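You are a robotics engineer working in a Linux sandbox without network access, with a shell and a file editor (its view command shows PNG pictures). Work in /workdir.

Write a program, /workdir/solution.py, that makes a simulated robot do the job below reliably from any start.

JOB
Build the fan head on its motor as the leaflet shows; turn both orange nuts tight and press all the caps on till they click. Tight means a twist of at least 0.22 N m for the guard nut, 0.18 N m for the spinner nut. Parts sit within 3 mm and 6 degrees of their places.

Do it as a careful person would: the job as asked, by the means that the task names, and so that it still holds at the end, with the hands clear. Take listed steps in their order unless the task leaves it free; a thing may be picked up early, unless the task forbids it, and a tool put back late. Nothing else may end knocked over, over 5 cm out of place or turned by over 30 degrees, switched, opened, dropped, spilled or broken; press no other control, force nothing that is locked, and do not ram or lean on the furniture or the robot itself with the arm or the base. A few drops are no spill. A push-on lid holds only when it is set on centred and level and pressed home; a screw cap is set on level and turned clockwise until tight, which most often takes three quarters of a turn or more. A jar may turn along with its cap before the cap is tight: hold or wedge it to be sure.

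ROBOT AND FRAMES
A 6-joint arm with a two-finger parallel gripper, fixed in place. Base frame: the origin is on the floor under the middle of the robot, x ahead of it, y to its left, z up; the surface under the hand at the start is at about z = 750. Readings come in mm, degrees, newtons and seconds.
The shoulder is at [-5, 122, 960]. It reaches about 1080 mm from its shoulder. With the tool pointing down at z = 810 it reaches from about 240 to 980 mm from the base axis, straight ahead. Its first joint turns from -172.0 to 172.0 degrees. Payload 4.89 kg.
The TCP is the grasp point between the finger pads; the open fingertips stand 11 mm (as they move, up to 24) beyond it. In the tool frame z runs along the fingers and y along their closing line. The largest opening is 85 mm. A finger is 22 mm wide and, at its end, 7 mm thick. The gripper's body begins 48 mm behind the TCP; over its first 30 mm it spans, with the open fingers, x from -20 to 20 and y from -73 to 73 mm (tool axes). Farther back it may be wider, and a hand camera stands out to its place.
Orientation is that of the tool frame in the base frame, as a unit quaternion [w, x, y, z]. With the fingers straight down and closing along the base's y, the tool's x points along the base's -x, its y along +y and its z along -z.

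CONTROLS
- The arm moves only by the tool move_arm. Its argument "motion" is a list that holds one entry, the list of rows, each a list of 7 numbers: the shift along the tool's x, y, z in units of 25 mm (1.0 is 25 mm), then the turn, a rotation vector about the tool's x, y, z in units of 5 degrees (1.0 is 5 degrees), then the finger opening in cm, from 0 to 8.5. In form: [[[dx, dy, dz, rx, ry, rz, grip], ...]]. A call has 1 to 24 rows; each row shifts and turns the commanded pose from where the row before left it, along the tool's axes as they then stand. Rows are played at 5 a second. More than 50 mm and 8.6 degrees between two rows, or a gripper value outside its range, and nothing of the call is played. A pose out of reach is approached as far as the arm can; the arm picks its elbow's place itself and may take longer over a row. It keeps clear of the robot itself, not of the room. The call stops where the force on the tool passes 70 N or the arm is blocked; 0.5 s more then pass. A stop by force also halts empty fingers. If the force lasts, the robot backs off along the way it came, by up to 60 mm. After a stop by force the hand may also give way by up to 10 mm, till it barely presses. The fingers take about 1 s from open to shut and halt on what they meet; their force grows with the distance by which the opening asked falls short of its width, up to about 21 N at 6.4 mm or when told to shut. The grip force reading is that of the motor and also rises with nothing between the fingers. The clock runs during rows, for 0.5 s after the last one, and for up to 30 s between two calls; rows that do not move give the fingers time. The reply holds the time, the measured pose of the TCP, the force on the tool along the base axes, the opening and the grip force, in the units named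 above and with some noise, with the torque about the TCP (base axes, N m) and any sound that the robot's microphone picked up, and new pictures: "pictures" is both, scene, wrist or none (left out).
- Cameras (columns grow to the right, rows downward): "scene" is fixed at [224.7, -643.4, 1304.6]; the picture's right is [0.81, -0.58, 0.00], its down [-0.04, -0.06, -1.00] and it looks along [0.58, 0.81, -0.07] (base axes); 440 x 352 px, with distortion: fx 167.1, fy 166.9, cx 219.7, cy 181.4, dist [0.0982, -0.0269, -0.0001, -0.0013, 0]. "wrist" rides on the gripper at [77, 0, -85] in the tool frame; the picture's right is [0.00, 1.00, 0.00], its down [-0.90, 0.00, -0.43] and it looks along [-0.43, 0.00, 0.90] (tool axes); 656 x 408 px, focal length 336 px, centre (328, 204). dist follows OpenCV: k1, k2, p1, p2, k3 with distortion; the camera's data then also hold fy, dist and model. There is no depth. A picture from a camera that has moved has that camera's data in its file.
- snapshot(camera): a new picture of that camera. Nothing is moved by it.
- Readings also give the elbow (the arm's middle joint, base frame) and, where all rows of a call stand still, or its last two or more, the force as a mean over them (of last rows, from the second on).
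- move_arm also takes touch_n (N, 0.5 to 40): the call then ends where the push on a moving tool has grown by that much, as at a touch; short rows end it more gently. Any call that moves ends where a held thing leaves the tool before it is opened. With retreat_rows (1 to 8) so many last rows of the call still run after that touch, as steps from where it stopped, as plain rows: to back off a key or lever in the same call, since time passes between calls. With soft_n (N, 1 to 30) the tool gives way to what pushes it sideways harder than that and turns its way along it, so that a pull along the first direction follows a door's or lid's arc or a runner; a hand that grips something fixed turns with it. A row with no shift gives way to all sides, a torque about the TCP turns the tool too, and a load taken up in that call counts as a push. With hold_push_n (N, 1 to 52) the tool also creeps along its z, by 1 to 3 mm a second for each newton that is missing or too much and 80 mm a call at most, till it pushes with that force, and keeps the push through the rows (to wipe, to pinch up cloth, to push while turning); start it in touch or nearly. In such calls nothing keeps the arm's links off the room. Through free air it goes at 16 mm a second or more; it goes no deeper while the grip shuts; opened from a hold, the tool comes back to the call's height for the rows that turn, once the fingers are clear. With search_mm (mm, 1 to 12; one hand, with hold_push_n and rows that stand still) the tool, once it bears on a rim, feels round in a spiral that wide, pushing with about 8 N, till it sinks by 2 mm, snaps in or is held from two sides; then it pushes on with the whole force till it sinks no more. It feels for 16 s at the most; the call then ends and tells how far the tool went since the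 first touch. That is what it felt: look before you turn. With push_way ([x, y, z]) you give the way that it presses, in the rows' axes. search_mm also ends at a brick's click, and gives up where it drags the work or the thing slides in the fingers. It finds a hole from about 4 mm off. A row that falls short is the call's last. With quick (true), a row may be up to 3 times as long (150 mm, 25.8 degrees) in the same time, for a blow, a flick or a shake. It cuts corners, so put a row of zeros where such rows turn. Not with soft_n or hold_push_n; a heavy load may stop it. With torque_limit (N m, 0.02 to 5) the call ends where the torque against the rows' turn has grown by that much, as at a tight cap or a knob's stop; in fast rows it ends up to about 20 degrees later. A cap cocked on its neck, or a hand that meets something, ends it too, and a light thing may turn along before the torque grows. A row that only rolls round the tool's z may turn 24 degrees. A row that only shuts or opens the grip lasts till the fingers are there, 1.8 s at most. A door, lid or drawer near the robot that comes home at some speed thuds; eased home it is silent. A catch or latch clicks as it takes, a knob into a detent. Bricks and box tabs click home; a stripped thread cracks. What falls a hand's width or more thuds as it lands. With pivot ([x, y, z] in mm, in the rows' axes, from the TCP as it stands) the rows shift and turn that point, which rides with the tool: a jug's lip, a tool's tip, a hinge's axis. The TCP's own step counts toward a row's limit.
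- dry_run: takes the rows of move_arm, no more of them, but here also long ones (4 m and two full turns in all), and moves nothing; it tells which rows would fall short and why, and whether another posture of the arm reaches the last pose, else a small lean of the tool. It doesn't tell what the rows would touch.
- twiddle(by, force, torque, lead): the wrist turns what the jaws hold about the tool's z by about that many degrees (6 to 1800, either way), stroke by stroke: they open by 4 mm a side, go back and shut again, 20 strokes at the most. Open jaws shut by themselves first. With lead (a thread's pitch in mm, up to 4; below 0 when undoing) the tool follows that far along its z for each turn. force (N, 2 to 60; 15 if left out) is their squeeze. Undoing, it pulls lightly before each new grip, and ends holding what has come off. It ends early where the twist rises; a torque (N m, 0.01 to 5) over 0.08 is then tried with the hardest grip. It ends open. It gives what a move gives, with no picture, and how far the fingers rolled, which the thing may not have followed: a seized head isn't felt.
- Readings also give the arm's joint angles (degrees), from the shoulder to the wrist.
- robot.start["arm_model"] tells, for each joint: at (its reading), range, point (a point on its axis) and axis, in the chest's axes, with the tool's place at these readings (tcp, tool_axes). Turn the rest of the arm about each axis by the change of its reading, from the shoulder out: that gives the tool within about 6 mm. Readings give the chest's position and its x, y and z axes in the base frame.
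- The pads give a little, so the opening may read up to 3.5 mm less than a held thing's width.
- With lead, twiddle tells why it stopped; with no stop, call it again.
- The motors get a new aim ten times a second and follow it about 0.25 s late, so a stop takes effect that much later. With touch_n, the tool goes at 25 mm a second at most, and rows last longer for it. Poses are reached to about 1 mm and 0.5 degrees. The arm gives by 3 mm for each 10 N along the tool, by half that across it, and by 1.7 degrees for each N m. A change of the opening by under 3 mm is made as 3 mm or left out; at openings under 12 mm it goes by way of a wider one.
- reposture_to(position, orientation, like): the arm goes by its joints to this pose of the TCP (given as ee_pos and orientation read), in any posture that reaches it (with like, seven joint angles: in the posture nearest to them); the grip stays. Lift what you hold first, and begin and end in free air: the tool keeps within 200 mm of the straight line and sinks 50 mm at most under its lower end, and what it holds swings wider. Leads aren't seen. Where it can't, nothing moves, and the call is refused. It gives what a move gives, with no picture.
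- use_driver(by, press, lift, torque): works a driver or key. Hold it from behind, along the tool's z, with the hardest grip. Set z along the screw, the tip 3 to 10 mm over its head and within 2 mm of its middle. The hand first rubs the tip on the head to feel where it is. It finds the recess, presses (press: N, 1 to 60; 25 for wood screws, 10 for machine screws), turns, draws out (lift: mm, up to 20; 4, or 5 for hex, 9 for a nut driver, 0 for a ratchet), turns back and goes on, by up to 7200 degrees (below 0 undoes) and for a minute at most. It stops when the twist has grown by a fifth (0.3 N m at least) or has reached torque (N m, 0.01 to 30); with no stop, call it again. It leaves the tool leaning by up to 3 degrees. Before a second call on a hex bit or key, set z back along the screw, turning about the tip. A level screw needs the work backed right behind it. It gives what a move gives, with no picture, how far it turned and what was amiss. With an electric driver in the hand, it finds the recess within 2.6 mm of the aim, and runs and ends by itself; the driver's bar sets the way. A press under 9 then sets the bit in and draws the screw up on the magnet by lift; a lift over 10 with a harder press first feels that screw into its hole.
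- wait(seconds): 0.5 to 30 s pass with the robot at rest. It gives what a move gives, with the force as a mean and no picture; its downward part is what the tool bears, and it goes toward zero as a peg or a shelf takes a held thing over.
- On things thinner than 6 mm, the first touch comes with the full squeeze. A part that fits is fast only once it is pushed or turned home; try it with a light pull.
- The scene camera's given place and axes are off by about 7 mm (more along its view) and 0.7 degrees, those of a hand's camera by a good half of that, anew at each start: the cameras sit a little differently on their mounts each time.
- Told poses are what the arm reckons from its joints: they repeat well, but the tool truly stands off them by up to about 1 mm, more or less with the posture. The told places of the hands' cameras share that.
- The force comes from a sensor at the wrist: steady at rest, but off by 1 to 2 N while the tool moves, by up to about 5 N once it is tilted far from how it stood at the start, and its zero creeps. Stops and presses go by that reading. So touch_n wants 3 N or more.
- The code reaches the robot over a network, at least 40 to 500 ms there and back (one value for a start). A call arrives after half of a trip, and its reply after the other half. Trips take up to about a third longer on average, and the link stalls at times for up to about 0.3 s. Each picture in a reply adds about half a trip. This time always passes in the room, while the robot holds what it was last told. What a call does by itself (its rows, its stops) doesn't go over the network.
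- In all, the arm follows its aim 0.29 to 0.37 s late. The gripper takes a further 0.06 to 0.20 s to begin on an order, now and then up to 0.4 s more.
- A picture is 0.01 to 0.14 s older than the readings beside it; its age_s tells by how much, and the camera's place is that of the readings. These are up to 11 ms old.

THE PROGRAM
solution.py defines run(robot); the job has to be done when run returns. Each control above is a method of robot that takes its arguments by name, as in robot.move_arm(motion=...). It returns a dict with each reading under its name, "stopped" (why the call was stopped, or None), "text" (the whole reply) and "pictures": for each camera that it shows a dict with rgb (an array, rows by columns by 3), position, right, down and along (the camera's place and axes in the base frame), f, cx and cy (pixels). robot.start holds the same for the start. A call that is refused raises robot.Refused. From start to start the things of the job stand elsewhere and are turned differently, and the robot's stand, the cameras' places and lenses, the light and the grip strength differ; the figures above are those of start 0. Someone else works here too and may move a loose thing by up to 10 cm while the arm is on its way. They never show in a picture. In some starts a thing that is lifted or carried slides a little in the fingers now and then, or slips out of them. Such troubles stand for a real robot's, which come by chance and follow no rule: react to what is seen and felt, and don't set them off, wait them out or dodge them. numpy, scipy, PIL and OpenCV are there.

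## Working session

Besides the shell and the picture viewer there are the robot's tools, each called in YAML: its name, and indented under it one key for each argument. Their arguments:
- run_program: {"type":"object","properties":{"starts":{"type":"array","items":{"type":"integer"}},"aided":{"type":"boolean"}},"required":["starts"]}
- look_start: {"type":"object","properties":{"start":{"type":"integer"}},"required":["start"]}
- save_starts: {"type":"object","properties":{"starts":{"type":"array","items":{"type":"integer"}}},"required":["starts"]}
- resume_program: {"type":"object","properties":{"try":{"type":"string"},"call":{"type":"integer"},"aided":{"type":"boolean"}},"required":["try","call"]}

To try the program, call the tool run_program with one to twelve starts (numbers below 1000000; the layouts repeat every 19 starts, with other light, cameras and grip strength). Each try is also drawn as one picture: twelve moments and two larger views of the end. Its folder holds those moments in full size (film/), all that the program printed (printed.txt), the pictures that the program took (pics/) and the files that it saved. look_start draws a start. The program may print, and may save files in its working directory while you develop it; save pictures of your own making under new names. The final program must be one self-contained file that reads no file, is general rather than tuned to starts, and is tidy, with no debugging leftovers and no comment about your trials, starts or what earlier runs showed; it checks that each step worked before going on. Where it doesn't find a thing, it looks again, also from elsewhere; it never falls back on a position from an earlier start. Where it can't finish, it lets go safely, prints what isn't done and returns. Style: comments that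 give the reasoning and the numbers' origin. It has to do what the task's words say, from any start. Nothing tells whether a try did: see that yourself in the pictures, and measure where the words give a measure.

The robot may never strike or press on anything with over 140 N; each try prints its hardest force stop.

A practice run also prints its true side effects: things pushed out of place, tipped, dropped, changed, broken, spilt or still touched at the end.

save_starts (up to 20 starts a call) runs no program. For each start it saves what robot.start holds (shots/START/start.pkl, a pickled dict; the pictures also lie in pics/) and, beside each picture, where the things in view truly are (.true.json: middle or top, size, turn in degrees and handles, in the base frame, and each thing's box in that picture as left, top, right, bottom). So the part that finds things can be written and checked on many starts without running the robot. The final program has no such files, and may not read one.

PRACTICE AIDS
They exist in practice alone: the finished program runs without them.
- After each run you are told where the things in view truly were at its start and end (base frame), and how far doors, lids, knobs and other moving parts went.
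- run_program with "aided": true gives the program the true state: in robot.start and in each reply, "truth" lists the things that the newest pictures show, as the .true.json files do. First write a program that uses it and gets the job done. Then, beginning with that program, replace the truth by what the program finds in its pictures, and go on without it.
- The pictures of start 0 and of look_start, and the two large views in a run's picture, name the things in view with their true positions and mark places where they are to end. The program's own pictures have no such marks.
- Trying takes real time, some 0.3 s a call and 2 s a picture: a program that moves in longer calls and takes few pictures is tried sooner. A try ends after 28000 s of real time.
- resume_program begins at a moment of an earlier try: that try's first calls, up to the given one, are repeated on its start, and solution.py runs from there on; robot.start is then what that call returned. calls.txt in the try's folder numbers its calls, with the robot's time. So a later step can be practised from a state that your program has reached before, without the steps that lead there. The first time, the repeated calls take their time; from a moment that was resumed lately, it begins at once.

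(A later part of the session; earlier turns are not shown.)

```bash
cd /workdir && cat src/c_view.py src/d_fit.py src/e_shapes.py
```

```text
# ------------------------------------------------------------------------------------ pictures

def finger_pieces(opening):
    """The fingers as convex pieces in the tool frame: pad, knuckle and links of each."""
    y, z = opening / 2, fingertip(opening)
    pad = [(y, z), (y + 7, z), (y + 15, z - 18), (y + 15, z - 40), (y, z - 40)]
    outer_link = [(y + 1, z - 39), (y + 31, z - 45), (70, -80), (6, -80)]
    inner_link = [(y + 1, z - 42), (y + 13, z - 42), (19, -80), (6, -80)]
    return [np.array([(x, side * b, c) for b, c in section for x in (-half, half)])
            for section, half in ((pad, 9.0), (outer_link, 12.0), (inner_link, 18.0)) for side in (-1, 1)]


def told_mount(arm):
    picture = arm.reply["pictures"]["wrist"]
    axes = np.array([picture["right"], picture["down"], picture["along"]]).T
    return arm.pose.inverse() @ Pose(picture["position"], turn(turn_of(axes)))


class View:
    """One picture of the wrist camera. mount is the camera's pose in the tool frame."""

    def __init__(self, arm, mount):
        picture = arm.reply["pictures"]["wrist"]
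        self.hand, self.camera = arm.pose, arm.pose @ mount
        self.focal = picture["f"]
        self.centre = np.array([picture["cx"], picture["cy"]]) - 0.5
        self.rgb = cv2.GaussianBlur(np.asarray(picture["rgb"], np.float32), (0, 0), 0.7)
        self.free = np.zeros(self.rgb.shape[:2], np.uint8)
        self.free[3:-3, 3:-3] = 1
        for piece in finger_pieces(arm.opening):
            self.hide(arm.pose(piece))

    def hide(self, points):
        """Takes the part of the picture that a convex body covers out of use."""
        if self.camera.inverse()(points)[:, 2].max() > 0:
            hull = cv2.convexHull(self.project(points).round().astype(np.int32))
            cv2.fillConvexPoly(self.free, hull, 0)
            cv2.polylines(self.free, [hull], True, 0, 4)

    def pixels(self, points):
        """Where points given in the camera's frame appear."""
        return points[..., :2] / np.maximum(points[..., 2:], 5.0) * self.focal + self.centre

    def project(self, points):
        return self.pixels(self.camera.inverse()(points))

    def colours(self, pixels):
        return self.read(self.rgb, pixels, cv2.INTER_LINEAR)

    def shows(self, pixels):
        return self.read(self.free, pixels, cv2.INTER_NEAREST) > 0

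    @staticmethod
    def read(image, pixels, method):
        if not pixels.size:
            return np.zeros(pixels.shape[:-1] + image.shape[2:])
        table = np.float32(pixels).reshape(len(pixels), -1, 2)
        values = cv2.remap(image, table, None, method, borderMode=cv2.BORDER_REPLICATE)
        return values.reshape(pixels.shape[:-1] + image.shape[2:])


# ------------------------------------------------------------------- matching outlines to edges

# Weights on log colour: whatever the light's strength or cast, a part reads about 1 above the tray.
TEAL, ORANGE, GOLD, BLUE = np.array([[-2, 1.2, 0.8], [2.5, -2.5, 0], [0, 1.4, -1.4], [-2.5, 0, 2.5]], np.float32)
# In the hand's shadow a black cap is hardly darker than its ground, but it is greyer.
LIGHT, DARK, GREY, ANY = np.array([[0.3, 1.2, 2.1], [-2.8, -1, 0.8], [-6, -0.3, 5.5], [0, 0, 0]], np.float32)
SAMPLES = np.random.default_rng(0).uniform(-1, 1, (1500, 12))
SAMPLES *= np.linspace(0, 1, len(SAMPLES))[:, None] ** 0.3


def stands_out(inside, outside, tints):
    """How far two colours differ the way the tint says; ANY takes a difference in brightness either way."""
    ratio = np.log((inside + 10) / (outside + 10))
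    return np.where(tints.any(axis=-1), np.einsum("...c,...c", ratio, tints), np.abs(ratio @ LIGHT))


def cross(a, b):
    return a[..., 0] * b[..., 1] - a[..., 1] * b[..., 0]


class Outline:
    """The silhouette of convex pieces taken together or, for a hole, the view through all its rings."""

    def __init__(self, tint, *pieces, hole=False, behind=(), spacing=4.0):
        self.tint, self.pieces, self.hole, self.behind, self.spacing = tint, pieces, hole, behind, spacing

    def trace(self, view, seen):
        """Points on the outline and its normals in the picture; seen is the pose in the camera's frame."""
        hulls = []
        for piece in (*self.pieces, *self.behind):
            pixels = view.pixels(seen(piece))
            order = cv2.convexHull(np.float32(pixels), returnPoints=False)[:, 0]
            order = np.append(order, order[0])
            hulls.append((piece[order], pixels[order], np.diff(pixels[order], axis=0)))
        points, normals = [], []
        for corners, pixels, sides in hulls[:len(self.pieces)]:
            run = np.append(0, np.cumsum(norm(sides))) + 1e-6 * np.arange(len(pixels))
            count = int(np.clip(run[-1] / self.spacing, 8, 120))
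            side, share = np.divmod(np.interp((np.arange(count) + 0.5) / count * run[-1], run, range(len(run))), 1)
            side = side.astype(int)
            on = corners[side] + share[:, None] * (corners[side + 1] - corners[side])
            at = view.pixels(seen(on))
            keep = np.ones(count, bool)
            for _, other, other_sides in hulls:
                if other is not pixels:
                    depth = cross(unit(other_sides), at[:, None] - other[:-1]).min(axis=1)
                    keep &= depth > 0 if self.hole else depth < -0.5
            points.append(on[keep])
            normals.append(unit(sides[side[keep]][:, ::-1]) * ((-1, 1) if self.hole else (1, -1)))
        points = np.vstack(points)
        return points, np.vstack(normals), np.tile(self.tint, (len(points), 1))


def trace(shape, view, seen):
    """Points, normals and tints of a shape, which is a list of outlines."""
    return [np.vstack(column) for column in zip(*(outline.trace(view, seen) for outline in shape))]


class Edges:
    """How much each place across a shape's outline looks like its edge, from 0 to 1."""

    def __init__(self, shape, view, seen, reach):
        points, normals, tints = trace(shape, view, seen)
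        pixels = view.pixels(seen(points))
        shown = view.shows(pixels)
        self.view, self.points, self.normals, self.pixels = view, points[shown], normals[shown], pixels[shown]
        self.steps = np.arange(-round(2 * reach), round(2 * reach) + 1) / 2
        self.contrast = self.strength = np.zeros((0, len(self.steps)))
        if len(self.points):
            wide = np.arange(-3, len(self.steps) + 3) / 2 + self.steps[0]
            across = self.pixels[:, None] + wide[:, None] * self.normals[:, None]
            colours = view.colours(across)
            right_way = np.clip(4 * stands_out(colours[:, :-6], colours[:, 6:], tints[shown, None]), 0, 1)
            self.contrast = norm(colours[:, 5:-1] - colours[:, 1:-5])
            relative = self.contrast / (norm(colours[:, 5:-1] + colours[:, 1:-5]) / 2 + 30)
            self.strength = relative / (relative + 0.08) * (0.3 + 0.7 * right_way * view.shows(across[:, 3:-3]))

    def offsets(self, seen):
        """How far the outline moves along its normals if the shape is at this pose instead."""
        return ((self.view.pixels(seen(self.points)) - self.pixels) * self.normals).sum(axis=1)

    def score(self, offsets):
        index = np.clip(np.rint(2 * (offsets - self.steps[0])).astype(int), 0, len(self.steps) - 1)
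        return self.strength[np.arange(len(self.points)), index].sum(axis=-1)

    def nearest(self, spread):
        """For each point the offset and the strength of the best edge close by."""
        before, here, after = self.contrast[:, :-2], self.contrast[:, 1:-1], self.contrast[:, 2:]
        peaks = self.strength[:, 1:-1] * ((here >= before) & (here > after))
        best = np.arange(len(here)), (peaks * np.exp(-0.5 * (self.steps[1:-1] / spread) ** 2)).argmax(axis=1)
        fraction = (after - before)[best] / np.maximum(2 * (2 * here - before - after)[best], 1e-6)
        return self.steps[1:-1][best[1]] + np.clip(fraction, -0.5, 0.5) / 2, peaks[best]


def adjust(shape, views, seen, leeway):
    """Finds the values, each within about its leeway of zero, at which the shape fits the pictures best.

    seen(values, view) is the shape's pose in the camera's frame. Also gives the share of the outline
    that then lies on an edge.
    """
    leeway = np.array(leeway, float)
    basis = np.diag(leeway)[leeway > 0]
    x, quality = np.zeros(len(basis)), 0.0
    # Wide rounds try many values at once and keep the best; the narrow ones are least squares.
    for width, spread in ((1, 0), (0.5, 0), (0.2, 0), (0, 2), (0, 1.5), (0, 1), (0, 1)):
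        trials = SAMPLES[:, :len(x)] * width
        scores, normal, pull, count, quality = 0.0, 4 * np.eye(len(x)), -4 * x, 0, 0.0
        for view in views:
            pose = seen(x @ basis, view)
            edges = Edges(shape, view, pose, 4 + 30 * width)
            slopes = np.array([edges.offsets(seen(x @ basis + 0.01 * step, view)) * 100 for step in basis])
            count += len(edges.points)
            if width:
                scores = scores + edges.score(trials @ slopes)
            else:
                miss, strength = edges.nearest(spread)
                weight = strength ** 2 / (1 + (2 * miss / spread) ** 2)
                normal, pull = normal + slopes * weight @ slopes.T, pull + slopes * weight @ miss
                quality += (strength * np.exp(-0.5 * (miss / 0.9) ** 2)).sum()
        if count < 8:
            return x @ basis, 0.0
        if width:
            x = x + trials[np.argmax(scores / count - 0.02 * ((x + trials) ** 2).sum(axis=1))]
        else:
            x, quality = x + np.linalg.solve(normal, pull), quality / count
    return x @ basis, quality


def fit(shape, views, guess, leeway):
    """The pose near a guess that fits the pictures, and its quality; leeway is in the guess's own axes."""
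    step, quality = adjust(shape, views, lambda step, view: view.camera.inverse() @ guess.nudged(step), leeway)
    return guess.nudged(step), quality


def likeness(shape, views, pose, shifts, margin=2.5, most=48):
    """For each shift of a pose, how well the colours a margin inside and outside the outline suit it."""
    total, count = np.zeros(len(shifts)), np.zeros(len(shifts))
    for view in views:
        seen = view.camera.inverse() @ pose
        if seen.p[2] < 40 or np.any(np.abs(view.pixels(seen.p) - view.centre) > view.centre + 60):
            continue
        traced = trace(shape, view, seen)
        points, normals, tints = (column[::1 + len(column) // most] for column in traced)
        pixels = view.pixels(seen(points) + (shifts @ view.camera.R)[:, None])
        out = normals * max(2.0, margin * view.focal / seen.p[2])
        shown = view.shows(pixels + out) & view.shows(pixels - out)
        suits = stands_out(view.colours(pixels - out), view.colours(pixels + out), tints)
        total += (np.clip(suits, -0.5, 1) * shown).mean(axis=1)
        count += shown.mean(axis=1)
    return total / np.maximum(count + 0.1, min(0.6 * len(views), 1.1))


# ---------------------------------------------------------------------------------- the things

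def ring(radius, z, at=np.zeros(3), sides=36):
    return at + radius * heading(np.arange(sides) * 360 / sides) + z * UP


def lathe(*profile, at=np.zeros(3), sides=36):
    return np.vstack([ring(radius, z, at, sides) for radius, z in profile])


def box(xs, ys, zs, yaw=0.0):
    return np.array([(x, y, z) for x in xs for y in ys for z in zs]) @ turn(yaw * UP).T


def bore(tint, radius, low, high, at=np.zeros(3)):
    return Outline(tint, ring(radius, low, at), ring(radius, high, at), hole=True)


def blade():
    """A vane's blade: half its width along its length, pitched by 22 degrees with a slight twist."""
    x = np.array([19.1, 22.3, 26.4, 31.2, 36.5, 42.1, 47.8, 53.3, 58.4, 62.9, 66.6, 69.3, 71.0, 71.6])
    half = np.array([4.2, 9.4, 15.4, 21.6, 26.0, 28.0, 28.1, 27.1, 24.7, 21.3, 17.0, 12.0, 7.0, 1.8])
    across = half[:, None] * heading(22.2 - 0.19 * (x - 45))[:, [2, 0, 1]]
    return np.vstack([x[:, None] * EX + side * across + z * UP for side in (-1, 1) for z in (-5.1, -3.9)])


def spokes(angles, distance, top, radius):
    return [(*(distance * heading(a))[:2], top, radius) for a in angles]


def sockets(tint):
    return [Outline(tint, ring(5, 16, SOCKET_CIRCLE * heading(a)), box((18, 25.8), (-1.95, 1.95), [16], a), spacing=3)
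            for a in FIVE]


@dataclass(eq=False)
class Kind:
    """A kind of part. Its frame has z up from the middle of its underside."""
    name: str
    radius: float
    height: float
    shape: list
    width: float = 0.0    # between the pads
    tips: float = 0.0     # the fingertips reach down to this height on it
    seat: float = 0.0     # its height over the tray once it is put on
    plunge: float = 0.0   # how far it slides down to its seat after it meets its shaft, pins or socket
    period: float = 0.0   # it looks the same after this turn; 0 where its turn does not matter
    twist: float = 0.0    # N m at which a nut counts as tight
    count: int = 1
    afar: list = None     # the shape to scan for from high up, where it is not the whole one
    bulk: list = None     # upright cylinders and hoops (see prism) that cover it, where one cylinder will not do


SIX, FIVE = np.arange(0, 360, 60), np.arange(0, 360, 72)
PIN_CIRCLE, SOCKET_CIRCLE = 111.3, 16.5

# Sizes are fitted to the parts' edges in close pictures from several sides; the seats add up from them.
MOTOR = Kind("motor", 60, 150, [
    Outline(LIGHT, lathe((43, 88), (42.4, 89.4), (41, 90)), behind=[lathe((43, 76), (43, 50))]),
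    Outline(ANY, lathe((15.9, 90), (15.9, 107))),
    Outline(ANY, lathe((3.9, 112), (3.9, 148.1))),
    Outline(BLUE, np.vstack([box((-59.7, 59.7), (-59.7, 59.7), (2, 12.3)), box((-58.2, 58.2), (-58.2, 58.2), [13.8])]),
            behind=[lathe((46, 90), (56, 30), (56, 10))], spacing=6)],
    period=90, bulk=[(0, 0, 30, 56), (0, 0, 90, 46), (0, 0, 108, 16), (0, 0, 150, 4), *spokes((0, 180), 34, 99, 4)])
REAR_GUARD = Kind("rear guard", 119, 52, [
    Outline(LIGHT, lathe((101.5, 25), (101.5, 38.7), sides=72),
            *[box((100, 118.8), (-8, 8), (36.2, 38.7), a) for a in SIX]),
    Outline(LIGHT, ring(97.8, 25, sides=72), ring(97.8, 38.7, sides=72), hole=True),
    Outline(LIGHT, lathe((42.8, 0.3), (42.8, 3.3))), bore(LIGHT, 16.8, 0.3, 3.3),
    *[bore(LIGHT, 3.9, 0.3, 3.3, 34 * heading(a)) for a in SIX]],
    width=21.5, tips=28, seat=90, plunge=18, period=60,
    bulk=[(0, 0, 3, 102), (0, 0, 7, 10, 91), (0, 0, 13, 5, 96), (0, 0, 39, 2, 99.7), *spokes(SIX, PIN_CIRCLE, 48, 9)])
FRONT_GUARD = Kind("front guard", 119, 51, [
    Outline(LIGHT, ring(101.5, 1.9, sides=72),
            *[np.vstack([lathe((7.4, 0), (7.4, 3), at=111 * heading(a), sides=16), box([100], (-7.4, 7.4), (0, 3), a)])
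              for a in SIX]),
    Outline(LIGHT, lathe((25, 37.4), (25, 48.9), (22, 51))),
    *[bore(LIGHT, 3.9, 0, 3, PIN_CIRCLE * heading(a)) for a in SIX]],
    width=50, tips=41, seat=129.5, plunge=13, period=60,
    bulk=[(0, 0, 14, 102), (0, 0, 24, 98), (0, 0, 33, 89), (0, 0, 40, 74), (0, 0, 51, 25), (0, 0, 57, 6),
          *spokes(SIX, 111, 3, 8)])
WASHER = Kind("guard washer", 25, 3, [
    Outline(GREY + DARK / 3, lathe((24.9, -0.4), (24.9, 2.6))), bore(GREY + DARK / 3, 17.3, -0.4, 2.6)],
    width=49, tips=-1.5, seat=93, plunge=15)
GUARD_NUT = Kind("guard nut", 25, 14, [
    Outline(ORANGE, lathe((24.4, -0.3), (24.4, 13.7))), bore(ORANGE, 16.6, -0.3, 13.7)],
    width=49.5, tips=5, seat=103, plunge=5, twist=0.22)
COLLAR = Kind("drive collar", 9.5, 6, [
    Outline(GOLD, lathe((9, 0), (9.6, 0.6), (9.6, 5.4), (9, 6))), Outline(ANY, ring(4, 6))],
    width=19, tips=0.5, seat=112, plunge=38)
HUB = Kind("vane hub", 26, 16, [
    Outline(DARK, lathe((25.8, 0), (25.8, 16))), Outline(DARK, ring(4.2, 16)), *sockets(DARK)],
    width=51.6, tips=4, seat=118, plunge=32, period=72)
HUB_WITH_VANES = HUB.shape[:1] + sockets(ANY)
DISC = Kind("clamp disc", 26, 5, [Outline(2 * LIGHT, lathe((25.9, 0.1), (25.9, 4.9))), Outline(DARK, ring(4.2, 4.5))],
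            width=52, tips=-0.5, seat=134, plunge=16)
SPINNER = Kind("spinner nut", 15, 22, [
    Outline(ORANGE, lathe((14.8, 0.6), (14.8, 14.5), (12, 19.2), (8, 21.6), (3, 22.4)))],
    width=29.6, tips=3, seat=146, plunge=4, twist=0.18)
RIM_CAP = Kind("rim cap", 7, 14, [
    Outline(GREY, lathe((6.7, 0.1), (6.7, 11.7), (4, 13.6), (1, 14.1)), spacing=3),
    Outline(ANY, ring(6.7, 11.7), spacing=5)],
    width=13.6, tips=5, seat=134, plunge=8, count=6, afar=[Outline(DARK, lathe((6.7, 0), (6.7, 13)))])
HUB_CAP = Kind("hub cap", 19, 10.5, [Outline(TEAL, lathe((19.1, 0.1), (19.1, 6.2), (15.8, 10.5)))],
               width=38, tips=1, seat=182, plunge=5)
# A vane's frame is at the top of its peg instead, with x toward the blade.
VANE = Kind("vane", 4.5, 0, [
    Outline(TEAL, lathe((4.5, 0), (4.5, -11)), box((0, 24.2), (-1.55, 1.55), (0, -11)), blade(), spacing=3)],
    width=9, tips=-4.3, seat=134, plunge=11, period=360, count=5, afar=[Outline(TEAL, ring(25.5, 12))],
    bulk=[(0, 0, 0, 4.5), (12, 0, 0, 3), (45, 0, -1, 28), (46, 9, 7, 19)])
BLADE_MIDDLE = np.array([46.0, 0.0, -4.5])
GUARDS, CAPS = (REAR_GUARD, FRONT_GUARD), (RIM_CAP, HUB_CAP)
# The parts in the leaflet's order, and again with those first that are easiest to tell.
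ORDER = [REAR_GUARD, WASHER, GUARD_NUT, COLLAR, HUB, VANE, DISC, SPINNER, FRONT_GUARD, RIM_CAP, HUB_CAP]
PARTS = [REAR_GUARD, FRONT_GUARD, VANE, GUARD_NUT, SPINNER, HUB_CAP, HUB, WASHER, COLLAR, RIM_CAP, DISC]


@dataclass(eq=False)
class Thing:
    kind: Kind
    pose: Pose
    quality: float = 0.0

    @property
    def middle(self):
        return self.pose(BLADE_MIDDLE if self.kind is VANE else self.kind.height / 2 * UP)

    @property
    def corners(self):
        return self.pose(np.vstack([piece for outline in self.kind.shape for piece in outline.pieces]))

    @property
    def lying(self):
        return slope(self.pose.axis) > 60
```

```bash
cd /workdir && cat src/f_room.py src/g_find.py src/h_plan.py
```

```text
# ---------------------------------------------------------------------------- room for the hand

# The tray in the motor's frame: x along its length, y away from the vanes' blocks, z from its floor.
TRAY_LOW, TRAY_HIGH, TABLE = np.array([-430.0, -215.0]), np.array([430.0, 125.0]), -8.0
TRAY_MIDDLE = (TRAY_LOW + TRAY_HIGH) / 2
STANDS = [(-155, 70, 9.0), (-155, -85, 8.0), (155, -10, 9.0), (365, -164, 6.0)]
BLOCKS = [(x, -196, 21.0) for x in (-140, -70, 0, 70, 140)]


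def on_ground(tray, places):
    """These places, let down onto the table, the tray or a stand."""
    local = tray.inverse()(places)
    local[..., 2] = np.where(((local[..., :2] > TRAY_LOW) & (local[..., :2] < TRAY_HIGH)).all(axis=-1), 0, TABLE)
    for stand in STANDS:
        local[..., 2] = np.where(apart(local, np.array(stand)) < 14, stand[2], local[..., 2])
    return tray(local)


def prism(frame, x, y, top, radius=0.0, hoop=0.0, half=(0, 0)):
    """An upright obstacle, as a row of numbers: a point, a hoop or a rectangle, widened by a radius."""
    return [*frame([x, y, top]), *heading(frame.yaw)[:2], *half, hoop, radius]


def woodwork(tray):
    """The tray's rim, the stands, the washer's two rails and the vanes' blocks with their fins."""
    (x, y), (long, wide) = TRAY_MIDDLE, TRAY_HIGH - TRAY_MIDDLE - 3
    rows = [prism(tray, x, y + side * wide, 4.5, 3, half=(long, 0)) for side in (-1, 1)]
    rows += [prism(tray, x + side * long, y, 4.5, 3, half=(0, wide)) for side in (-1, 1)]
    rows += [prism(tray, *stand, 5) for stand in STANDS] + [prism(tray, *STANDS[0], half=(12, 25))]
    for x, y, top in BLOCKS:
        rows += [prism(tray, x, y, top, half=(11, 11)), prism(tray, x, y + 17, top - 4, half=(1.5, 7))]
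    return rows


def ground(tray):
    """The table and the tray's floor, drawn 3 mm low since the fingertips are meant to come close to them."""
    return [prism(tray, 0, 0, TABLE - 3, 2000), prism(tray, *TRAY_MIDDLE, -3, half=TRAY_HIGH - TRAY_MIDDLE)]


def leaflet(tray):
    """The leaflet leans back somewhere behind the tray, so that whole side is kept clear."""
    return [prism(tray, 100, 220 + 0.7 * top, top + 40, half=(330, 60)) for top in range(0, 240, 40)]


def prisms(things):
    rows = []
    for thing in things:
        kind = thing.kind
        if kind.bulk:
            rows += [prism(thing.pose, *cylinder) for cylinder in kind.bulk]
        else:
            corners = thing.corners - thing.middle
            rows.append(prism(Pose(thing.middle), 0, 0, corners[:, 2].max(), norm(corners[:, :2]).max()))
    return rows


def joint(a, b):
    """The distance from a body that is bounded two ways, given the distance each way."""
    return np.where((a > 0) & (b > 0), np.hypot(a, b), np.maximum(a, b))


def sideways(points, obstacles):
    """Each point's distance from each obstacle as seen from above; below zero inside it."""
    x, y, _, cos, sin, long, wide, hoop, radius = np.transpose(obstacles)
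    dx, dy = points[..., 0, None] - x, points[..., 1, None] - y
    core = joint(np.abs(dx * cos + dy * sin) - long, np.abs(dy * cos - dx * sin) - wide)
    return np.where(hoop > 0, np.abs(core - hoop), core) - radius


def gaps(points, obstacles):
    """Each point's distance from the nearest obstacle."""
    return joint(sideways(points, obstacles), points[..., 2, None] - np.transpose(obstacles)[2]).min(axis=-1)


def tops(points, obstacles, within=0.0):
    """The height of the highest obstacle within so far of each point."""
    return np.where(sideways(points, obstacles) < within, np.transpose(obstacles)[2], 0).max(axis=-1)


@lru_cache
def hand_balls(opening):
    """The hand as balls (x, y, z, radius) in the tool frame.

    The tips are drawn 2 mm short: heights are known well, and the hand feels its way down.
    """
    y, z = opening / 2, fingertip(opening)
    finger = [(x, y + out, z - back, 0) for x in np.linspace(-HALF_FINGER, HALF_FINGER, 5)
              for out, back in ((0, 2), (7, 2), (0, 12), (12, 12), (0, 22), (15, 22))]
    finger += [(0, y + 9, z - 34, 14), (0, y + 14, z - 50, 19), (0, max(y + 11, 30), -62, 22)]
    body = [(0, 0, -70, 28), (0, 0, -125, 52), (0, 0, -180, 52), (0, 0, -242, 65), (82, 0, -98, 30)]
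    body += [(*point, 12) for point in ring(40, -88, sides=20)]
    return np.array(body + [(x, side * b, c, radius) for x, b, c, radius in finger for side in (-1, 1)])


def out_of_sight(place, hand, obstacles):
    """Whether something stands between the camera and a place."""
    return gaps(np.linspace(place, hand([77, 0, -85]), 24)[7:], obstacles).min() < 6


def crowding(hand, opening, obstacles):
    """A cost that grows as the hand comes within 6 mm of something.

    The hand comes and goes from straight above, so a pose that is free has a free way too.
    """
    balls = hand_balls(opening)
    gap = (gaps(np.vstack([hand(balls[:, :3]), wrist(hand)[1]]), obstacles) - np.append(balls[:, 3], 55)).min()
    return 0.3 * max(0.0, 6 - gap) ** 2 if gap > -4 else np.inf


def passing_height(a, b, balls, obstacles):
    """How high the TCP has to be from pose a to pose b, for balls that ride with the tool to clear all by 12 mm."""
    poses, room = [a] + between(a, b, 10, 7), balls[:, 3] + 12
    return max((tops(pose(balls[:, :3]), obstacles, room[:, None]) + room - balls[:, :3] @ pose.R[2]).max()
               for pose in poses)


# ------------------------------------------------------------------------------ finding things

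HERE = np.zeros((1, 3))
SEEN = 0.3   # fits of a lower quality are chance


def grid(xs, ys):
    return np.stack(np.meshgrid(xs, ys, [0.0]), axis=-1)[:, :, 0]


def scan(kind, views, frame, low, high, settle):
    """Tries a shape all over a rectangle of a frame and gives the likely places, the best first."""
    margin = {MOTOR: 5.0, VANE: 5.0, DISC: 1.5}.get(kind, 2.5)   # the disc shows by little more than its narrow shadow
    shape, step, tile = kind.afar or kind.shape, 1.2 * margin, 30
    places = settle(frame(grid(*(np.arange(a, b + step, step) for a, b in zip(low, high)))))
    scores = np.zeros(places.shape[:2], np.float32)
    for i in range(0, places.shape[0], tile):
        for j in range(0, places.shape[1], tile):
            block = places[i:i + tile, j:j + tile]
            middle = block.mean(axis=(0, 1))
            scores[i:i + tile, j:j + tile] = likeness(
                shape, views, Pose(middle, frame.R), block.reshape(-1, 3) - middle, margin).reshape(block.shape[:2])
    peaks = (scores >= cv2.dilate(scores, np.ones((7, 7), np.uint8))) & (scores > 0.15)
    return places[peaks][np.argsort(-scores[peaks])]


def facing(views, place, most=3):
    """The nearest views that show a place."""
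    inside = [v for v in views if np.all(np.abs(v.project(place) - v.centre) < v.centre - 4)]
    shown = [v for v in inside if v.shows(v.project(place[None]))[0]]
    return sorted(shown or inside, key=lambda v: norm(v.camera.p - place))[:most]


def judge(kind, views, guess, leeway, shape=None):
    """Fits a part. Its quality needs both sharp edges along the outline and the right colours across it."""
    shape = shape or kind.shape
    pose, sharp = fit(shape, views, guess, leeway)
    return Thing(kind, pose, np.sqrt(sharp * max(0.0, likeness(shape, views, pose, HERE, 1.0, 200)[0])))


def likeliest(things):
    return max(things, key=lambda thing: thing.quality, default=None)


def best_guess(kind, views, guesses):
    around = grid([-3, 0, 3], [-3, 0, 3]).reshape(-1, 3)
    scores = np.array([likeness(kind.shape, views, guess, around, 1.5, 200) for guess in guesses])
    best, shift = np.unravel_index(scores.argmax(), scores.shape)
    return guesses[best] + around[shift]


def on_its_side(kind, place, yaw):
    return Pose(place + kind.radius * UP - kind.height / 2 * heading(yaw), turn(yaw * UP) @ turn(90 * EY))


def recognise(kind, views, place):
    """The best fit of a part that rests at about this place, however it is turned."""
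    views = facing(views, place + kind.height / 2 * UP)
    if kind is VANE:
        # On its block a vane droops by 9 degrees, or tips on until its blade meets the tray; off it, it lies flat.
        attitudes = [(turn(9 * EY), 16), (turn(21 * EY) @ turn(-20 * EX), 11), (turn(5 * EY) @ turn(-20 * EX), 3)]
        guesses = [Pose(place + z * UP, turn(yaw * UP) @ R) @ Pose(-BLADE_MIDDLE)
                   for R, z in attitudes for yaw in range(0, 360, 10)]
        return judge(kind, views, best_guess(kind, views[:1], guesses), (5, 7, 4, 8, 6, 8))
    step = 400 / kind.radius if kind.period else 0
    guesses = [Pose(place, turn(yaw * UP)) for yaw in np.arange(0, kind.period or 1, step or 1)]
    found = judge(kind, views, best_guess(kind, views, guesses), (4, 4, 0.3, 0, 0, step))
    if kind.height < 1.4 * kind.radius:
        return found
    lying = [on_its_side(kind, found.pose.p, yaw) for yaw in range(0, 360, 45)]
    return likeliest([found] + [judge(kind, views, guess, (0.3, 2, 2, 25, 0, 0)) for guess in lying])


def fit_askew(thing, views):
    """Fits a part again with its height and tilt free, as it may rest on something."""
    tilt = min(15, 400 / thing.kind.radius)
    for share in (1, 0.4):
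        leeway = share * np.array([4, 4, 6, tilt, tilt, tilt / 2 if thing.kind.period else 0])
        thing = judge(thing.kind, views, thing.pose, leeway)
    return thing


def level_or_askew(level, guesses, views):
    """A free fit always gains a little, so a small round part counts as askew only if it gains clearly."""
    askew = likeliest(fit_askew(guess, views) for guess in guesses)
    return askew if level.kind in (*GUARDS, VANE) or askew.quality > level.quality + 0.11 else level


def find_motor(view, floor):
    """The motor's pose, with its base at this height, if the view shows it."""
    under = view.camera.p + view.camera.axis * (floor - view.camera.p[2]) / view.camera.axis[2]
    guesses = [Pose(place, turn(yaw * UP)) for yaw in range(0, 90, 15)
               for place in scan(MOTOR, [view], Pose(under, turn(yaw * UP)), (-400, -400), (400, 400), np.array)[:1]]
    motor = likeliest(judge(MOTOR, [view], guess, (6, 6, 0, 0, 0, 10)) for guess in guesses)
    if not motor:
        return None
    # The camera's place along its view is not known well yet, so the last fit leaves the distance free.
    sight = unit(motor.pose.p - view.camera.p)
    motor = likeliest(judge(MOTOR, [view], motor.pose + far * sight, (6, 6, 10, 0, 0, 5)) for far in (-15, 0, 15))
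    return motor.pose.at_height(floor) if motor.quality > 0.47 else None


def calibrate(views, mount, motor, share):
    """Fits the camera's mount and the motor's place together, to views from all round."""
    def seen(step, view):
        return (view.hand @ mount.nudged(step[:6])).inverse() @ motor.nudged(step[6:])

    step, quality = adjust(MOTOR.shape, views, seen, share * np.array([7, 7, 14, 1, 1, 1, 5, 5, 0, 0, 0, 3]))
    return mount.nudged(step[:6]), motor.nudged(step[6:]), quality


def calibrate_roughly(views, mount, motor):
    """Fits each view alone. What the views agree on is the motor's error; what turns with the hand is the mount's."""
    guesses = [motor + shift for shift in ring(9, 0, sides=4)]
    places = [likeliest(judge(MOTOR, [view], guess, (9, 9, 15, 0, 0, 5)) for guess in guesses).pose.p for view in views]
    motor += (np.mean(places, axis=0) - motor.p) * FLAT
    mount += np.mean([(motor.p - place) @ view.hand.R for place, view in zip(places, views)], axis=0)
    return calibrate(views, mount, motor, 0.7)


def find_tray(views, motor):
    """Of the four ways that the motor's square base allows, the one that puts the tray's wooden rim where it is seen."""
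    xs, ys = zip(TRAY_LOW + 6, TRAY_HIGH - 6)
    rim = [(x, y, 4, 0, np.sign(y)) for x in np.linspace(*xs, 80) for y in ys]
    rim = np.array(rim + [(x, y, 4, np.sign(x), 0) for x in xs for y in np.linspace(*ys, 30)])
    outward = np.pad(rim[:, 3:], ((0, 0), (0, 1)))

    def suits(tray):
        total = 0.0
        for view in views:
            wood, floor = (view.project(tray(rim[:, :3] + way * outward)) for way in (3, -10))
            contrast = stands_out(view.colours(wood), view.colours(floor), -BLUE)
            total += np.clip(contrast - 0.2, -0.5, 0.5)[view.shows(wood) & view.shows(floor)].sum()
        return total

    return max((motor.turned(yaw) for yaw in range(0, 360, 90)), key=suits)


def find_kind(kind, wanted, views, tray, known, mistaken):
    """The best places for so many parts of a kind, where there is room for them among the known things."""
    places = scan(kind, views, tray, TRAY_LOW - 50, TRAY_HIGH + (90, 30), lambda places: on_ground(tray, places))
    if kind is DISC:
        places = np.vstack([tray(STANDS), places])
    taken = prisms(thing for thing in known if thing.pose.p[2] < tray.p[2] + 60)
    places = places[gaps(places, taken) > 0.7 * kind.radius - 4]
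    things = [recognise(kind, views, place) for place in places[:12 if kind is DISC else wanted + 4]]
    for thing in things:
        thing.quality *= 0.75 ** sum(m.kind is kind and apart(m.middle, thing.middle) < 8 for m in mistaken)
    found = []
    for thing in sorted(things, key=lambda thing: -thing.quality):
        if thing.quality > SEEN and all(apart(other.middle, thing.middle) > 11 for other in found):
            found.append(thing)
    return found[:wanted]


def blank(views, bodies):
    """Takes what is known out of the pictures, so that it is not taken for something else."""
    for body in bodies:
        for view in views:
            view.hide(body)


def find_parts(views, tray, built, mistaken):
    """All parts that are not built in yet."""
    blank(views, (thing.corners for thing in built))
    loose = []
    for kind in PARTS:
        wanted = kind.count - sum(thing.kind is kind for thing in built)
        found = find_kind(kind, wanted, views, tray, built + loose, mistaken) if wanted else []
        blank(views, (thing.corners for thing in found))
        if kind is VANE:
            blank(views, (tray(box((x - 12, x + 12), (y - 11, y + 24), (0, top))) for x, y, top in BLOCKS))
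        loose += found
    return loose


def find_fallen(kind, place, views, tray, known, mistaken):
    """A part that fell at about this place: it lies on the ground, on a guard or on something else."""
    guards = [thing for thing in known if thing.kind in GUARDS]
    parts = [thing for thing in known if thing.kind is not MOTOR and thing not in guards]
    blank(views, (thing.corners for thing in parts if thing.kind is kind))
    supports = ground(tray + 3 * UP) + woodwork(tray) + prisms(guards)
    spots = []
    for under in (supports[:2], supports, supports + prisms(parts)):
        for spot in scan(kind, views, Pose(place), (-150, -150), (150, 150),
                         lambda places: places * FLAT + tops(places, under)[..., None] * UP)[:4]:
            if all(norm(spot - other) > 5 for other in spots):
                spots.append(spot)
    things = [recognise(kind, views, spot) for spot in spots]
    things = [level_or_askew(thing, [thing], facing(views, thing.middle)) for thing in things]
    found = likeliest(thing for thing in things if all(norm(thing.middle - t.middle) > 7 for t in parts + mistaken))
    return [found] if found and found.quality > SEEN else []


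# ------------------------------------------------------------------------------ choosing a grip

LOOK_RISE = 55.0   # from this far above a grip, the camera sees the part clear of the fingers
LET_GO = 8.0       # the fingers open by this much to let go
UPRIGHT = [turn(yaw * UP) for yaw in range(0, 360, 15)]


@dataclass
class Plan:
    thing: Thing
    held: Pose       # the thing in the tool frame
    opening: float   # on the way down
    goal: Pose
    cost: float
    aside: bool = False   # the goal is only a free place, to be gripped anew there

    def hand_at(self, pose):
        return pose @ self.held.inverse()


def hover_rise(kind):
    """How far over its seat a held part is looked at: clear of all, even if it hangs askew by 15 degrees."""
    return kind.plunge + 10 + 0.27 * kind.radius


def resting(hand, kind, goal):
    """The hand's last pose over a seat. Thin parts drop the last bit, as the tips must stay above the seat."""
    return hand + max(0.0, goal.p[2] + 0.7 - lowest_corner(hand, kind.width)) * UP


def grips(thing, stays_lying):
    """Ways to take a thing, each as a cost and the hand's pose."""
    kind, frames, tips, floor = thing.kind, [thing.pose], thing.kind.tips, min(1.0, thing.kind.tips - 0.7)
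    yaws, pitches, offsets, usual = range(0, 360, 15), range(-35, 36, 5), (0, -3, 3, -6, 6, -8, 8), 0
    if kind is REAR_GUARD:
        # Its wires give no hold; a tab's end and the rim's inner wall do.
        frames = [thing.pose @ Pose(108.7 * heading(a), turn(a * UP)) for a in SIX]
        yaws, pitches, offsets = (90, -90), (0, -10, 10), (0,)
    elif kind is VANE:
        yaws, pitches, offsets = (0, 180), range(-15, 16, 5), (-4, 0, 4)
    elif thing.lying:
        # Taken across its axis with the hand leaning toward its top, it can be stood up by leaning the other way.
        frames = [Pose(thing.middle - kind.radius * UP + 2 * thing.pose.axis, turn(azimuth(thing.pose.axis) * UP))]
        yaws, pitches, offsets, usual, tips = (0,), (-45, -55, -65), (-HALF_FINGER,), -55, floor
        if stays_lying:
            yaws, pitches, offsets, usual, tips = (0, 180), (0, -15, 15), (0,), 0, kind.radius - 4.5
    for frame in frames:
        for yaw in yaws:
            for pitch in pitches:
                R = hand_turn(yaw, pitch)
                for offset in offsets:
                    # The part's axis crosses the pads' ends at this offset. A leaning pad has to stay higher.
                    hand = Pose(tips * UP - R @ (offset, 0, fingertip(kind.width)), R)
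                    rise = max(0.0, floor - lowest_corner(hand, kind.width))
                    cost = 0.15 * abs(pitch - usual) + 0.05 * offset ** 2 + 0.3 * rise ** 2
                    yield cost + 3 * (kind is VANE and yaw > 0), frame @ (hand + rise * UP)


def alike(kind, goal):
    """The goal in all turns at which the part fits."""
    return [goal.turned(yaw) for yaw in np.arange(0, 360, kind.period or 15)]


def placings(kind, held, goals, obstacles):
    """The ways to bring a part that is held like this to one of the goals: cost, roll and pose of the hand."""
    for goal in goals:
        hand = goal @ held.inverse()
        if reachable(hand) and reachable(hand + (kind.plunge + 3) * UP):
            yield crowding(resting(hand, kind, goal), kind.width + LET_GO, obstacles), roll(hand), hand


def best_plan(thing, goals, obstacles, now, failed=(), limit=np.inf):
    """The cheapest way to take a thing and bring it to one of the goals, if there is one under the limit.

    Grips that are like one of the failed ones cost more.
    """
    kind, best, ends, rolled = thing.kind, None, {}, roll(now)
    for cost, hand in sorted(grips(thing, Thing(kind, goals[0]).lying), key=lambda option: option[0]):
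        if cost >= limit:
            break
        held = hand.inverse() @ thing.pose
        grip = (*held.p.round(1), *(held.R.flatten() if kind.period else held.axis).round(2))
        if grip not in ends:
            ends[grip] = list(placings(kind, held, goals, obstacles))
        if not any(cost + end[0] < limit for end in ends[grip]) or not reachable(hand + 15 * UP):
            continue
        tight, spare = min((crowding(hand, kind.width + spare, obstacles) + 0.4 * (12 - spare), spare) for spare in (12, 7))
        taken, above = roll(hand), within_reach(hand + LOOK_RISE * UP)
        cost += tight + crowding(above, WIDE, obstacles) + 6 * out_of_sight(thing.middle, above, obstacles)
        cost += abs(taken - rolled) / 200
        cost += sum(4 * np.exp(-norm(turn_of(hand.R.T @ other.R) / (8, 8, 30))) for other in failed
                    if norm(other.p - hand.p) < 25)
        for crowded, placed, end in ends[grip]:
            # A guard swings wide as it turns, so turns cost more the larger the part is.
            total = cost + crowded + abs(placed - taken) * max(kind.radius, 25) / 5000
            if total < limit:
                best, limit = Plan(thing, held, kind.width + spare, end @ held, total), total
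    return best


def spare_goals(thing, turns, tray, obstacles):
    """Poses in these orientations at the nearest places on the tray with room for the part and the fingers."""
    places = tray(grid(*(np.arange(low, high, 15) for low, high in zip(TRAY_LOW, TRAY_HIGH))).reshape(-1, 3))
    taken = [row for row in obstacles if row[2] > tray.p[2]]
    taken += [prism(tray, 0, 0, 10, 150)] + [prism(tray, *stand, 26) for stand in STANDS]
    room = sideways(places, taken).min(axis=1) - apart(thing.corners, thing.middle).max()
    # Beyond 860 mm from the shoulder the hand would soon have to lean.
    costs = 30 * np.maximum(0, 22 - room) + 5 * np.maximum(0, apart(places, SHOULDER) - 860)
    turned = [Thing(thing.kind, Pose(R=R)) for R in turns]
    return [other.pose + (place - other.middle * FLAT - other.corners[:, 2].min() * UP)
            for place in places[np.argsort(costs + apart(places, thing.middle))[:3]] for other in turned]
```

```bash
cd /workdir && sed -n 1,300p src/i_job.py
```

```text
# ------------------------------------------------------------------------------- looking around

class Bench:
    """Keeps track of the tray and the parts, and takes the pictures that tell where they are."""

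    def __init__(self, arm):
        self.arm = arm
        self.mount = told_mount(arm)
        self.tray = Pose((0, 0, 750 - TABLE))
        self.loose, self.built, self.mistaken = [], [], []
        self.lost = None, None   # the kind of the part that last got away, and where

    def part(self, kind):
        return next(thing for thing in self.built if thing.kind is kind)

    def obstacles(self, but=None):
        things = prisms(thing for thing in self.loose + self.built if thing is not but)
        return np.array(ground(self.tray) + woodwork(self.tray) + leaflet(self.tray) + things)

    def clear_height(self):
        """At this height the hand, and a guard that hangs from it, pass over the fan."""
        return max([self.tray.p[2] + MOTOR.height] + [row[2] for row in prisms(self.built)]) + 80

    def way_to(self, pose, step=48.0):
        """Legs that lead up, across and down to a pose."""
        now, z = self.arm.pose, self.clear_height()
        if apart(now.p, pose.p) < 8 and norm(turn_of(now.R.T @ pose.R)) < 8:
            return [(pose, step)]
        return [(corner.at_height(z), step) for corner in (now, pose) if corner.p[2] < z - 5] + [(pose, step)]

    def low_way_to(self, pose, load, step):
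        """The same with a small part in the fingers.

        Should it slip, it must not bounce off the table. So the way stays low until it is well inside
        the tray, beside the fan, and rises no higher than it takes.
        """
        now, obstacles = self.arm.pose, self.obstacles()
        balls = np.vstack([hand_balls(load.kind.width), np.pad(load.corners[::3], ((0, 0), (0, 1)))])
        x, y, z = self.tray.inverse()(now.p)
        stops = [(np.copysign(110, x), y, z)] * int(abs(x) < 100 and y < -110)
        stops += [(np.copysign(215, x), max(y, -80), z) if y < -110 or abs(x) > 215 else (x, y, z)]
        corners = [now] + [moved_to(now, place) for place in self.tray(stops)]
        corners += [moved_to(pose, corners[-1].p), pose]
        height, legs = now.p[2] + 16, []
        for a, b in zip(corners, corners[1:]):
            height = max(height, b.p[2], min(passing_height(a, b, balls, obstacles), self.clear_height()))
            legs += [(a.at_height(height), step), (b.at_height(height), step)]
        return legs + [(pose, step)]

    def view_after(self, *legs, **options):
        self.arm.follow(*legs, rest=1, pictures="wrist", **options)
        return View(self.arm, self.mount)

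    def look_from(self, pose, opening=WIDE):
        """A view from this pose, or from as near to it as the arm gets."""
        self.arm.asked = opening
        try:
            return self.view_after(*self.way_to(pose))
        except Trouble:
            if "out of reach" not in self.arm.stopped:
                raise
        return self.view_after()

    def side_view(self, place, like):
        """A view of a place from high up and to one side, which gives depth together with one from above."""
        yaw = azimuth(like.R[:, 1]) - 90
        poses = [Pose(place + 120 * heading(yaw + side), hand_turn(yaw)).at_height(self.clear_height()) for side in (-90, 90)]
        return self.look_from(min(poses, key=lambda pose: (
            abs(roll(pose)) > ROLL, out_of_sight(place, within_reach(pose), prisms(self.built)), abs(stretch(pose) - 550))))

    def find_motor(self):
        """Looks at the table from the start, then in arcs round the robot, until the motor shows."""
        view, start = View(self.arm, self.mount), azimuth(self.arm.pose.p - SHOULDER)
        stops = [(reach, start + aside) for reach in (600, 480, 720) for aside in (0, 30, -30, 60, -60)]
        for reach, angle in stops:
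            motor = find_motor(view, self.tray.p[2])
            if motor:
                toward = azimuth(motor.p - SHOULDER)
                view = self.look_from(Pose(motor.p - 50 * heading(toward) + 290 * UP, hand_turn(toward)))
                motor = find_motor(view, self.tray.p[2])
            if motor:
                return motor, view
            view = self.look_from(Pose(SHOULDER + reach * heading(angle), hand_turn(angle)).at_height(1100))
        raise Trouble("the motor is nowhere to be seen")

    def measure_motor(self):
        """Finds the motor's axis and the camera's true mount from four sides, and its height by touch."""
        motor, first = self.find_motor()
        for aside in (0, 20, -20):
            over = motor.p + 182 * UP
            ahead = wrist(Pose(over, FINGERS_DOWN))[2] + aside
            views = [self.look_from(Pose(over, hand_turn(ahead + 135)))]
            views += [self.view_after((Pose(over, hand_turn(ahead + yaw)), 20)) for yaw in (45, -45, -135)]
            mount, motor, quality = calibrate_roughly(views, self.mount, motor)
            if quality > 0.4:
                break
        # The shaft's point is to meet the flat end of one finger, not the joint between the two.
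        shaft = Pose(motor.p + (MOTOR.height + fingertip(SHUT) + 0.5) * UP, self.arm.pose.R) @ Pose(3.5 * EY)
        self.arm.follow((shaft + 14 * UP, 20), SHUT)
        if self.arm.feel((shaft + -14 * UP, 1.5)) < 2:
            raise Trouble("the motor's shaft is not felt where it is seen")
        motor += (self.arm.pose.p[2] - shaft.p[2]) * UP
        self.arm.follow((shaft + 20 * UP, 20))
        for share in (0.7, 0.5):
            mount, motor, quality = calibrate(views, mount, motor, share)
        if quality < SEEN:
            raise Trouble("the motor cannot be made out from close by")
        self.mount, self.tray = mount, find_tray(views + [first], motor)
        self.built = [Thing(MOTOR, self.tray, quality)]

    def survey(self, variant=0):
        """Finds all loose parts from four places along the tray; each variant looks from elsewhere."""
        y, yaw, shift = [(-175, 90, 0), (-60, 0, -90), (-140, 90, 55), (-60, 180, 90)][variant % 4]
        poses = [self.tray @ Pose((x + shift, y, 295), hand_turn(yaw)) for x in (-330, -110, 110, 330)]
        if apart(poses[-1].p, self.arm.pose.p) < apart(poses[0].p, self.arm.pose.p):
            poses.reverse()
        self.loose = find_parts([self.look_from(pose, SHUT) for pose in poses], self.tray, self.built, self.mistaken)

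    def look_for_fallen(self, variant=0):
        """Looks from three sides at where a part was last lost."""
        kind, place = self.lost
        yaws = wrist(Pose(place, FINGERS_DOWN))[2] + (0, 45, -45)[variant % 3] + np.array([110, 0, -110])
        poses = [Pose(place - 80 * heading(yaw), hand_turn(yaw)).at_height(self.clear_height()) for yaw in yaws]
        views = [self.look_from(pose, SHUT) for pose in poses]
        self.follow_fan(views)
        self.loose += find_fallen(kind, place, views, self.tray, self.built + self.loose, self.mistaken)

    def follow_fan(self, views):
        """The motor stands loose on the tray. If these views show the fan elsewhere, it is taken as it stands now."""
        top = [thing for thing in self.built if thing.kind in (MOTOR, *GUARDS)][-1]
        places = scan(top.kind, views, top.pose, (-110, -110), (110, 110), np.array)
        seen = likeliest(recognise(top.kind, views, place) for place in places[:2])
        seen = seen and fit_askew(seen, views)
        if seen and seen.quality > SEEN and apart(seen.pose.p, top.pose.p) > 6:
            turned = turn(wrap(seen.pose.yaw - top.pose.yaw, top.kind.period) * UP)
            shift = Pose(seen.pose.p * FLAT, turned) @ Pose(-top.pose.p * FLAT)
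            for thing in self.built:
                thing.pose = shift @ thing.pose

    def look_again(self, kind, times):
        """Looks for a missing part, each time from elsewhere."""
        if self.lost[0] is not kind:
            self.survey(times)
        elif times % 2:
            self.survey(times // 2)
        else:
            self.look_for_fallen(times // 2)

    def inspect(self, thing, hand):
        """Looks closely at a loose thing, ending over the grip. Gives it as it is now, or None if it is not there."""
        kind = thing.kind
        views = [self.side_view(thing.middle, hand), self.look_from(hand + LOOK_RISE * UP)][::-1]
        level = recognise(kind, views, on_ground(self.tray, thing.middle))
        seen = level_or_askew(level, [level, thing], views)
        if kind is RIM_CAP and seen.lying and seen.quality > SEEN:
            seen = self.which_way_round(seen)
        self.loose.remove(thing)
        if judge(kind, views[:1], seen.pose, (1, 1, 0, 0, 0, 0)).quality < SEEN - 0.05:
            self.mistaken.append(thing)
            return None
        self.loose.append(seen)
        return seen

    def which_way_round(self, cap):
        """Looks at a lying cap from both ends, since only its dark mouth tells them apart."""
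        along, views = azimuth(cap.pose.axis), []
        for side in (-1, 1):
            poses = [Pose(cap.middle + 110 * side * heading(along), hand_turn(along + yaw)) for yaw in (-90, 90)]
            views.append(self.look_from(min(poses, key=lambda pose: abs(roll(pose))).at_height(self.clear_height())))
        ends = [view.colours(view.project(cap.pose(ring(2.5, z)))).mean() for view, z in zip(views, (0, RIM_CAP.height))]
        other_way = cap.pose @ Pose(RIM_CAP.height * UP, turn(180 * EX))
        return Thing(RIM_CAP, other_way, cap.quality) if ends[1] < ends[0] else cap

    def measure_rear_guard(self):
        """Looks at the rear guard from both sides, since it has some play and may turn along with its nut."""
        guard = self.part(REAR_GUARD)
        ahead = wrist(Pose(guard.pose.p, FINGERS_DOWN))[2]
        poses = [Pose(guard.pose.p + 25 * heading(ahead + yaw), hand_turn(ahead + yaw)) for yaw in (-90, 90)]
        views = [self.look_from(pose.at_height(self.clear_height() + 40)) for pose in poses]
        guard.pose, _ = fit(REAR_GUARD.shape, views, guard.pose, (1.5, 1.5, 1, 1, 1, 2))

    def follow_hub(self, view, socket):
        """Measures the hub anew, since it spins freely; gives where this socket is now."""
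        hub, shaft = self.part(HUB), self.seat(HUB)
        guesses = [Pose(shaft.p, turn((hub.pose.yaw + yaw) * UP)) for yaw in range(-32, 33, 8)]
        fits = [fit(HUB_WITH_VANES, [view], guess, (1, 1, 0, 0, 0, 5)) for guess in guesses]
        pose, _ = max(fits, key=lambda found: found[1])
        spin = shaft @ Pose(R=turn(wrap(pose.yaw - hub.pose.yaw, 72) * UP)) @ shaft.inverse()
        for thing in self.built:
            if thing.kind in (HUB, VANE):
                thing.pose = spin @ thing.pose
        hub.pose.p = pose.p
        return min(self.goals(VANE), key=lambda empty: norm(empty.p - spin(socket.p)))

    def seat(self, kind):
        """The middle of where parts of a kind belong, going by the part that locates them."""
        base = self.part({VANE: HUB, FRONT_GUARD: REAR_GUARD, RIM_CAP: REAR_GUARD, HUB_CAP: FRONT_GUARD}.get(kind, MOTOR))
        return Pose(base.pose.p, turn(base.pose.yaw * UP)).at_height(self.tray.p[2] + kind.seat)

    def goals(self, kind):
        """The poses at which the next part of a kind may be put on."""
        if kind.count == 1:
            return alike(kind, self.seat(kind))
        angles, radius = (FIVE, SOCKET_CIRCLE) if kind is VANE else (SIX, PIN_CIRCLE)
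        seats = [self.seat(kind) @ Pose(radius * heading(angle), turn(angle * UP)) for angle in angles]
        empty = [seat for seat in seats if all(apart(seat.p, t.pose.p) > 9 for t in self.built if t.kind is kind)]
        # The far pins come first: they need a leaning grip, and a cap that lies can go on near pins only.
        return empty if kind is VANE else alike(kind, max(empty, key=lambda pin: apart(pin.p, SHOULDER)))

    def check_seat(self, kind, goal):
        """Backs off and looks at a part on its seat; gives it as it is seen, and whether that is in place."""
        hand = self.arm.pose
        views = [self.view_after((hand + (kind.plunge + 15) * UP, 20), WIDE, (hand + (LOOK_RISE + 5) * UP, 30))]
        if kind is VANE:
            # Until the disc clamps it, a vane droops in its socket.
            goal = self.follow_hub(views[0], goal) @ Pose(R=turn(8 * EY))
        leeway = (1.5, 1.5, 2, 3, 3, 5 if kind.period else 0)
        seen = judge(kind, views, goal, leeway)
        if kind in GUARDS or not in_place(seen, goal):
            views.append(self.side_view(goal.p, hand))
            # A guard with its tabs beside the pins sits just as low as one that is on them.
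            yaws = range(-24, 31, 6) if kind in GUARDS else [0]
            seen = likeliest(judge(kind, views, goal.turned(yaw), leeway) for yaw in yaws)
        return seen, in_place(seen, goal)


def in_place(thing, goal):
    """The job's measure, 3 mm and 6 degrees; pins let a guard turn by less than half of that."""
    error = goal.inverse() @ thing.pose
    on_pins = thing.kind not in GUARDS or abs(error.yaw) < 3
    return thing.quality > SEEN and norm(error.p) < 3 and slope(error.axis) < 6 and on_pins


# -------------------------------------------------------------------------------------- the job

THREAD_TRAVEL, THREAD_PITCH = 7.0, 1.25   # of both nuts, from their heights as they are turned
CLICK_TRAVEL = 1.0


class Job:
    def __init__(self, robot):
        self.arm = Arm(robot)
        self.bench = Bench(self.arm)
        self.plan = None   # while a part is in the fingers
        self.failed = []   # poses of the hand at which a grip did not work

    def choose(self, things, goals):
        best = None
        for thing in things:
            obstacles = self.bench.obstacles(but=thing)
            best = best_plan(thing, goals, obstacles, self.arm.pose, self.failed, best.cost if best else np.inf) or best
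        return best

    def choose_aside(self, things):
        """A plan that stands one of these things up on a free place, or at least lays it crosswise to the arm there."""
        for thing in things:
            across = azimuth(thing.middle - SHOULDER) + 90 - azimuth(thing.pose.axis)
            for turns in (UPRIGHT, [turn(yaw * UP) @ thing.pose.R for yaw in (across, across + 180)]):
                plan = self.choose([thing], spare_goals(thing, turns, self.bench.tray, self.bench.obstacles(but=thing)))
                if plan:
                    plan.aside = True
                    return plan
        return None

    def take(self, kind, goals):
        """Picks up a part of this kind in a grip that suits one of the goals, by way of a free place if need be."""
        bench, looks = self.bench, 0
        for _ in range(14):
            things = [thing for thing in bench.loose if thing.kind is kind]
            # One that lies on the fan comes first, as it would be in the way of the others.
            things = [thing for thing in things if thing.pose.p[2] > bench.tray.p[2] + 60] or things
            plan = self.choose(things, goals) or self.choose_aside(things)
            if not plan:
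                bench.mistaken += things
                bench.loose = [thing for thing in bench.loose if thing not in things]
            seen = plan and bench.inspect(plan.thing, plan.hand_at(plan.thing.pose))
            if not seen:
                bench.look_again(kind, looks)
                looks += 1
                continue
            plan = self.choose([seen], goals) or self.choose_aside([seen])
            if plan and self.grasp(plan):
                if not plan.aside:
                    return
                self.unless_lost(self.put_down)
        raise Trouble(f"no {kind.name} could be found and picked up")

    def grasp(self, plan):
        """Feels its way down and shuts the fingers; tells whether they hold the part."""
        arm, kind, hand = self.arm, plan.thing.kind, plan.hand_at(plan.thing.pose)
        above = hand + LOOK_RISE * UP
        way = self.bench.way_to(above)[:-1]
        arm.asked = plan.opening
        if way:
            arm.follow(*way, (above, 48))
        if arm.feel((hand + 14 * UP, 5)) < 3:
            arm.feel((hand + 10 * UP, 4), (hand, 3), slack=0.5)
        if arm.stopped:
```

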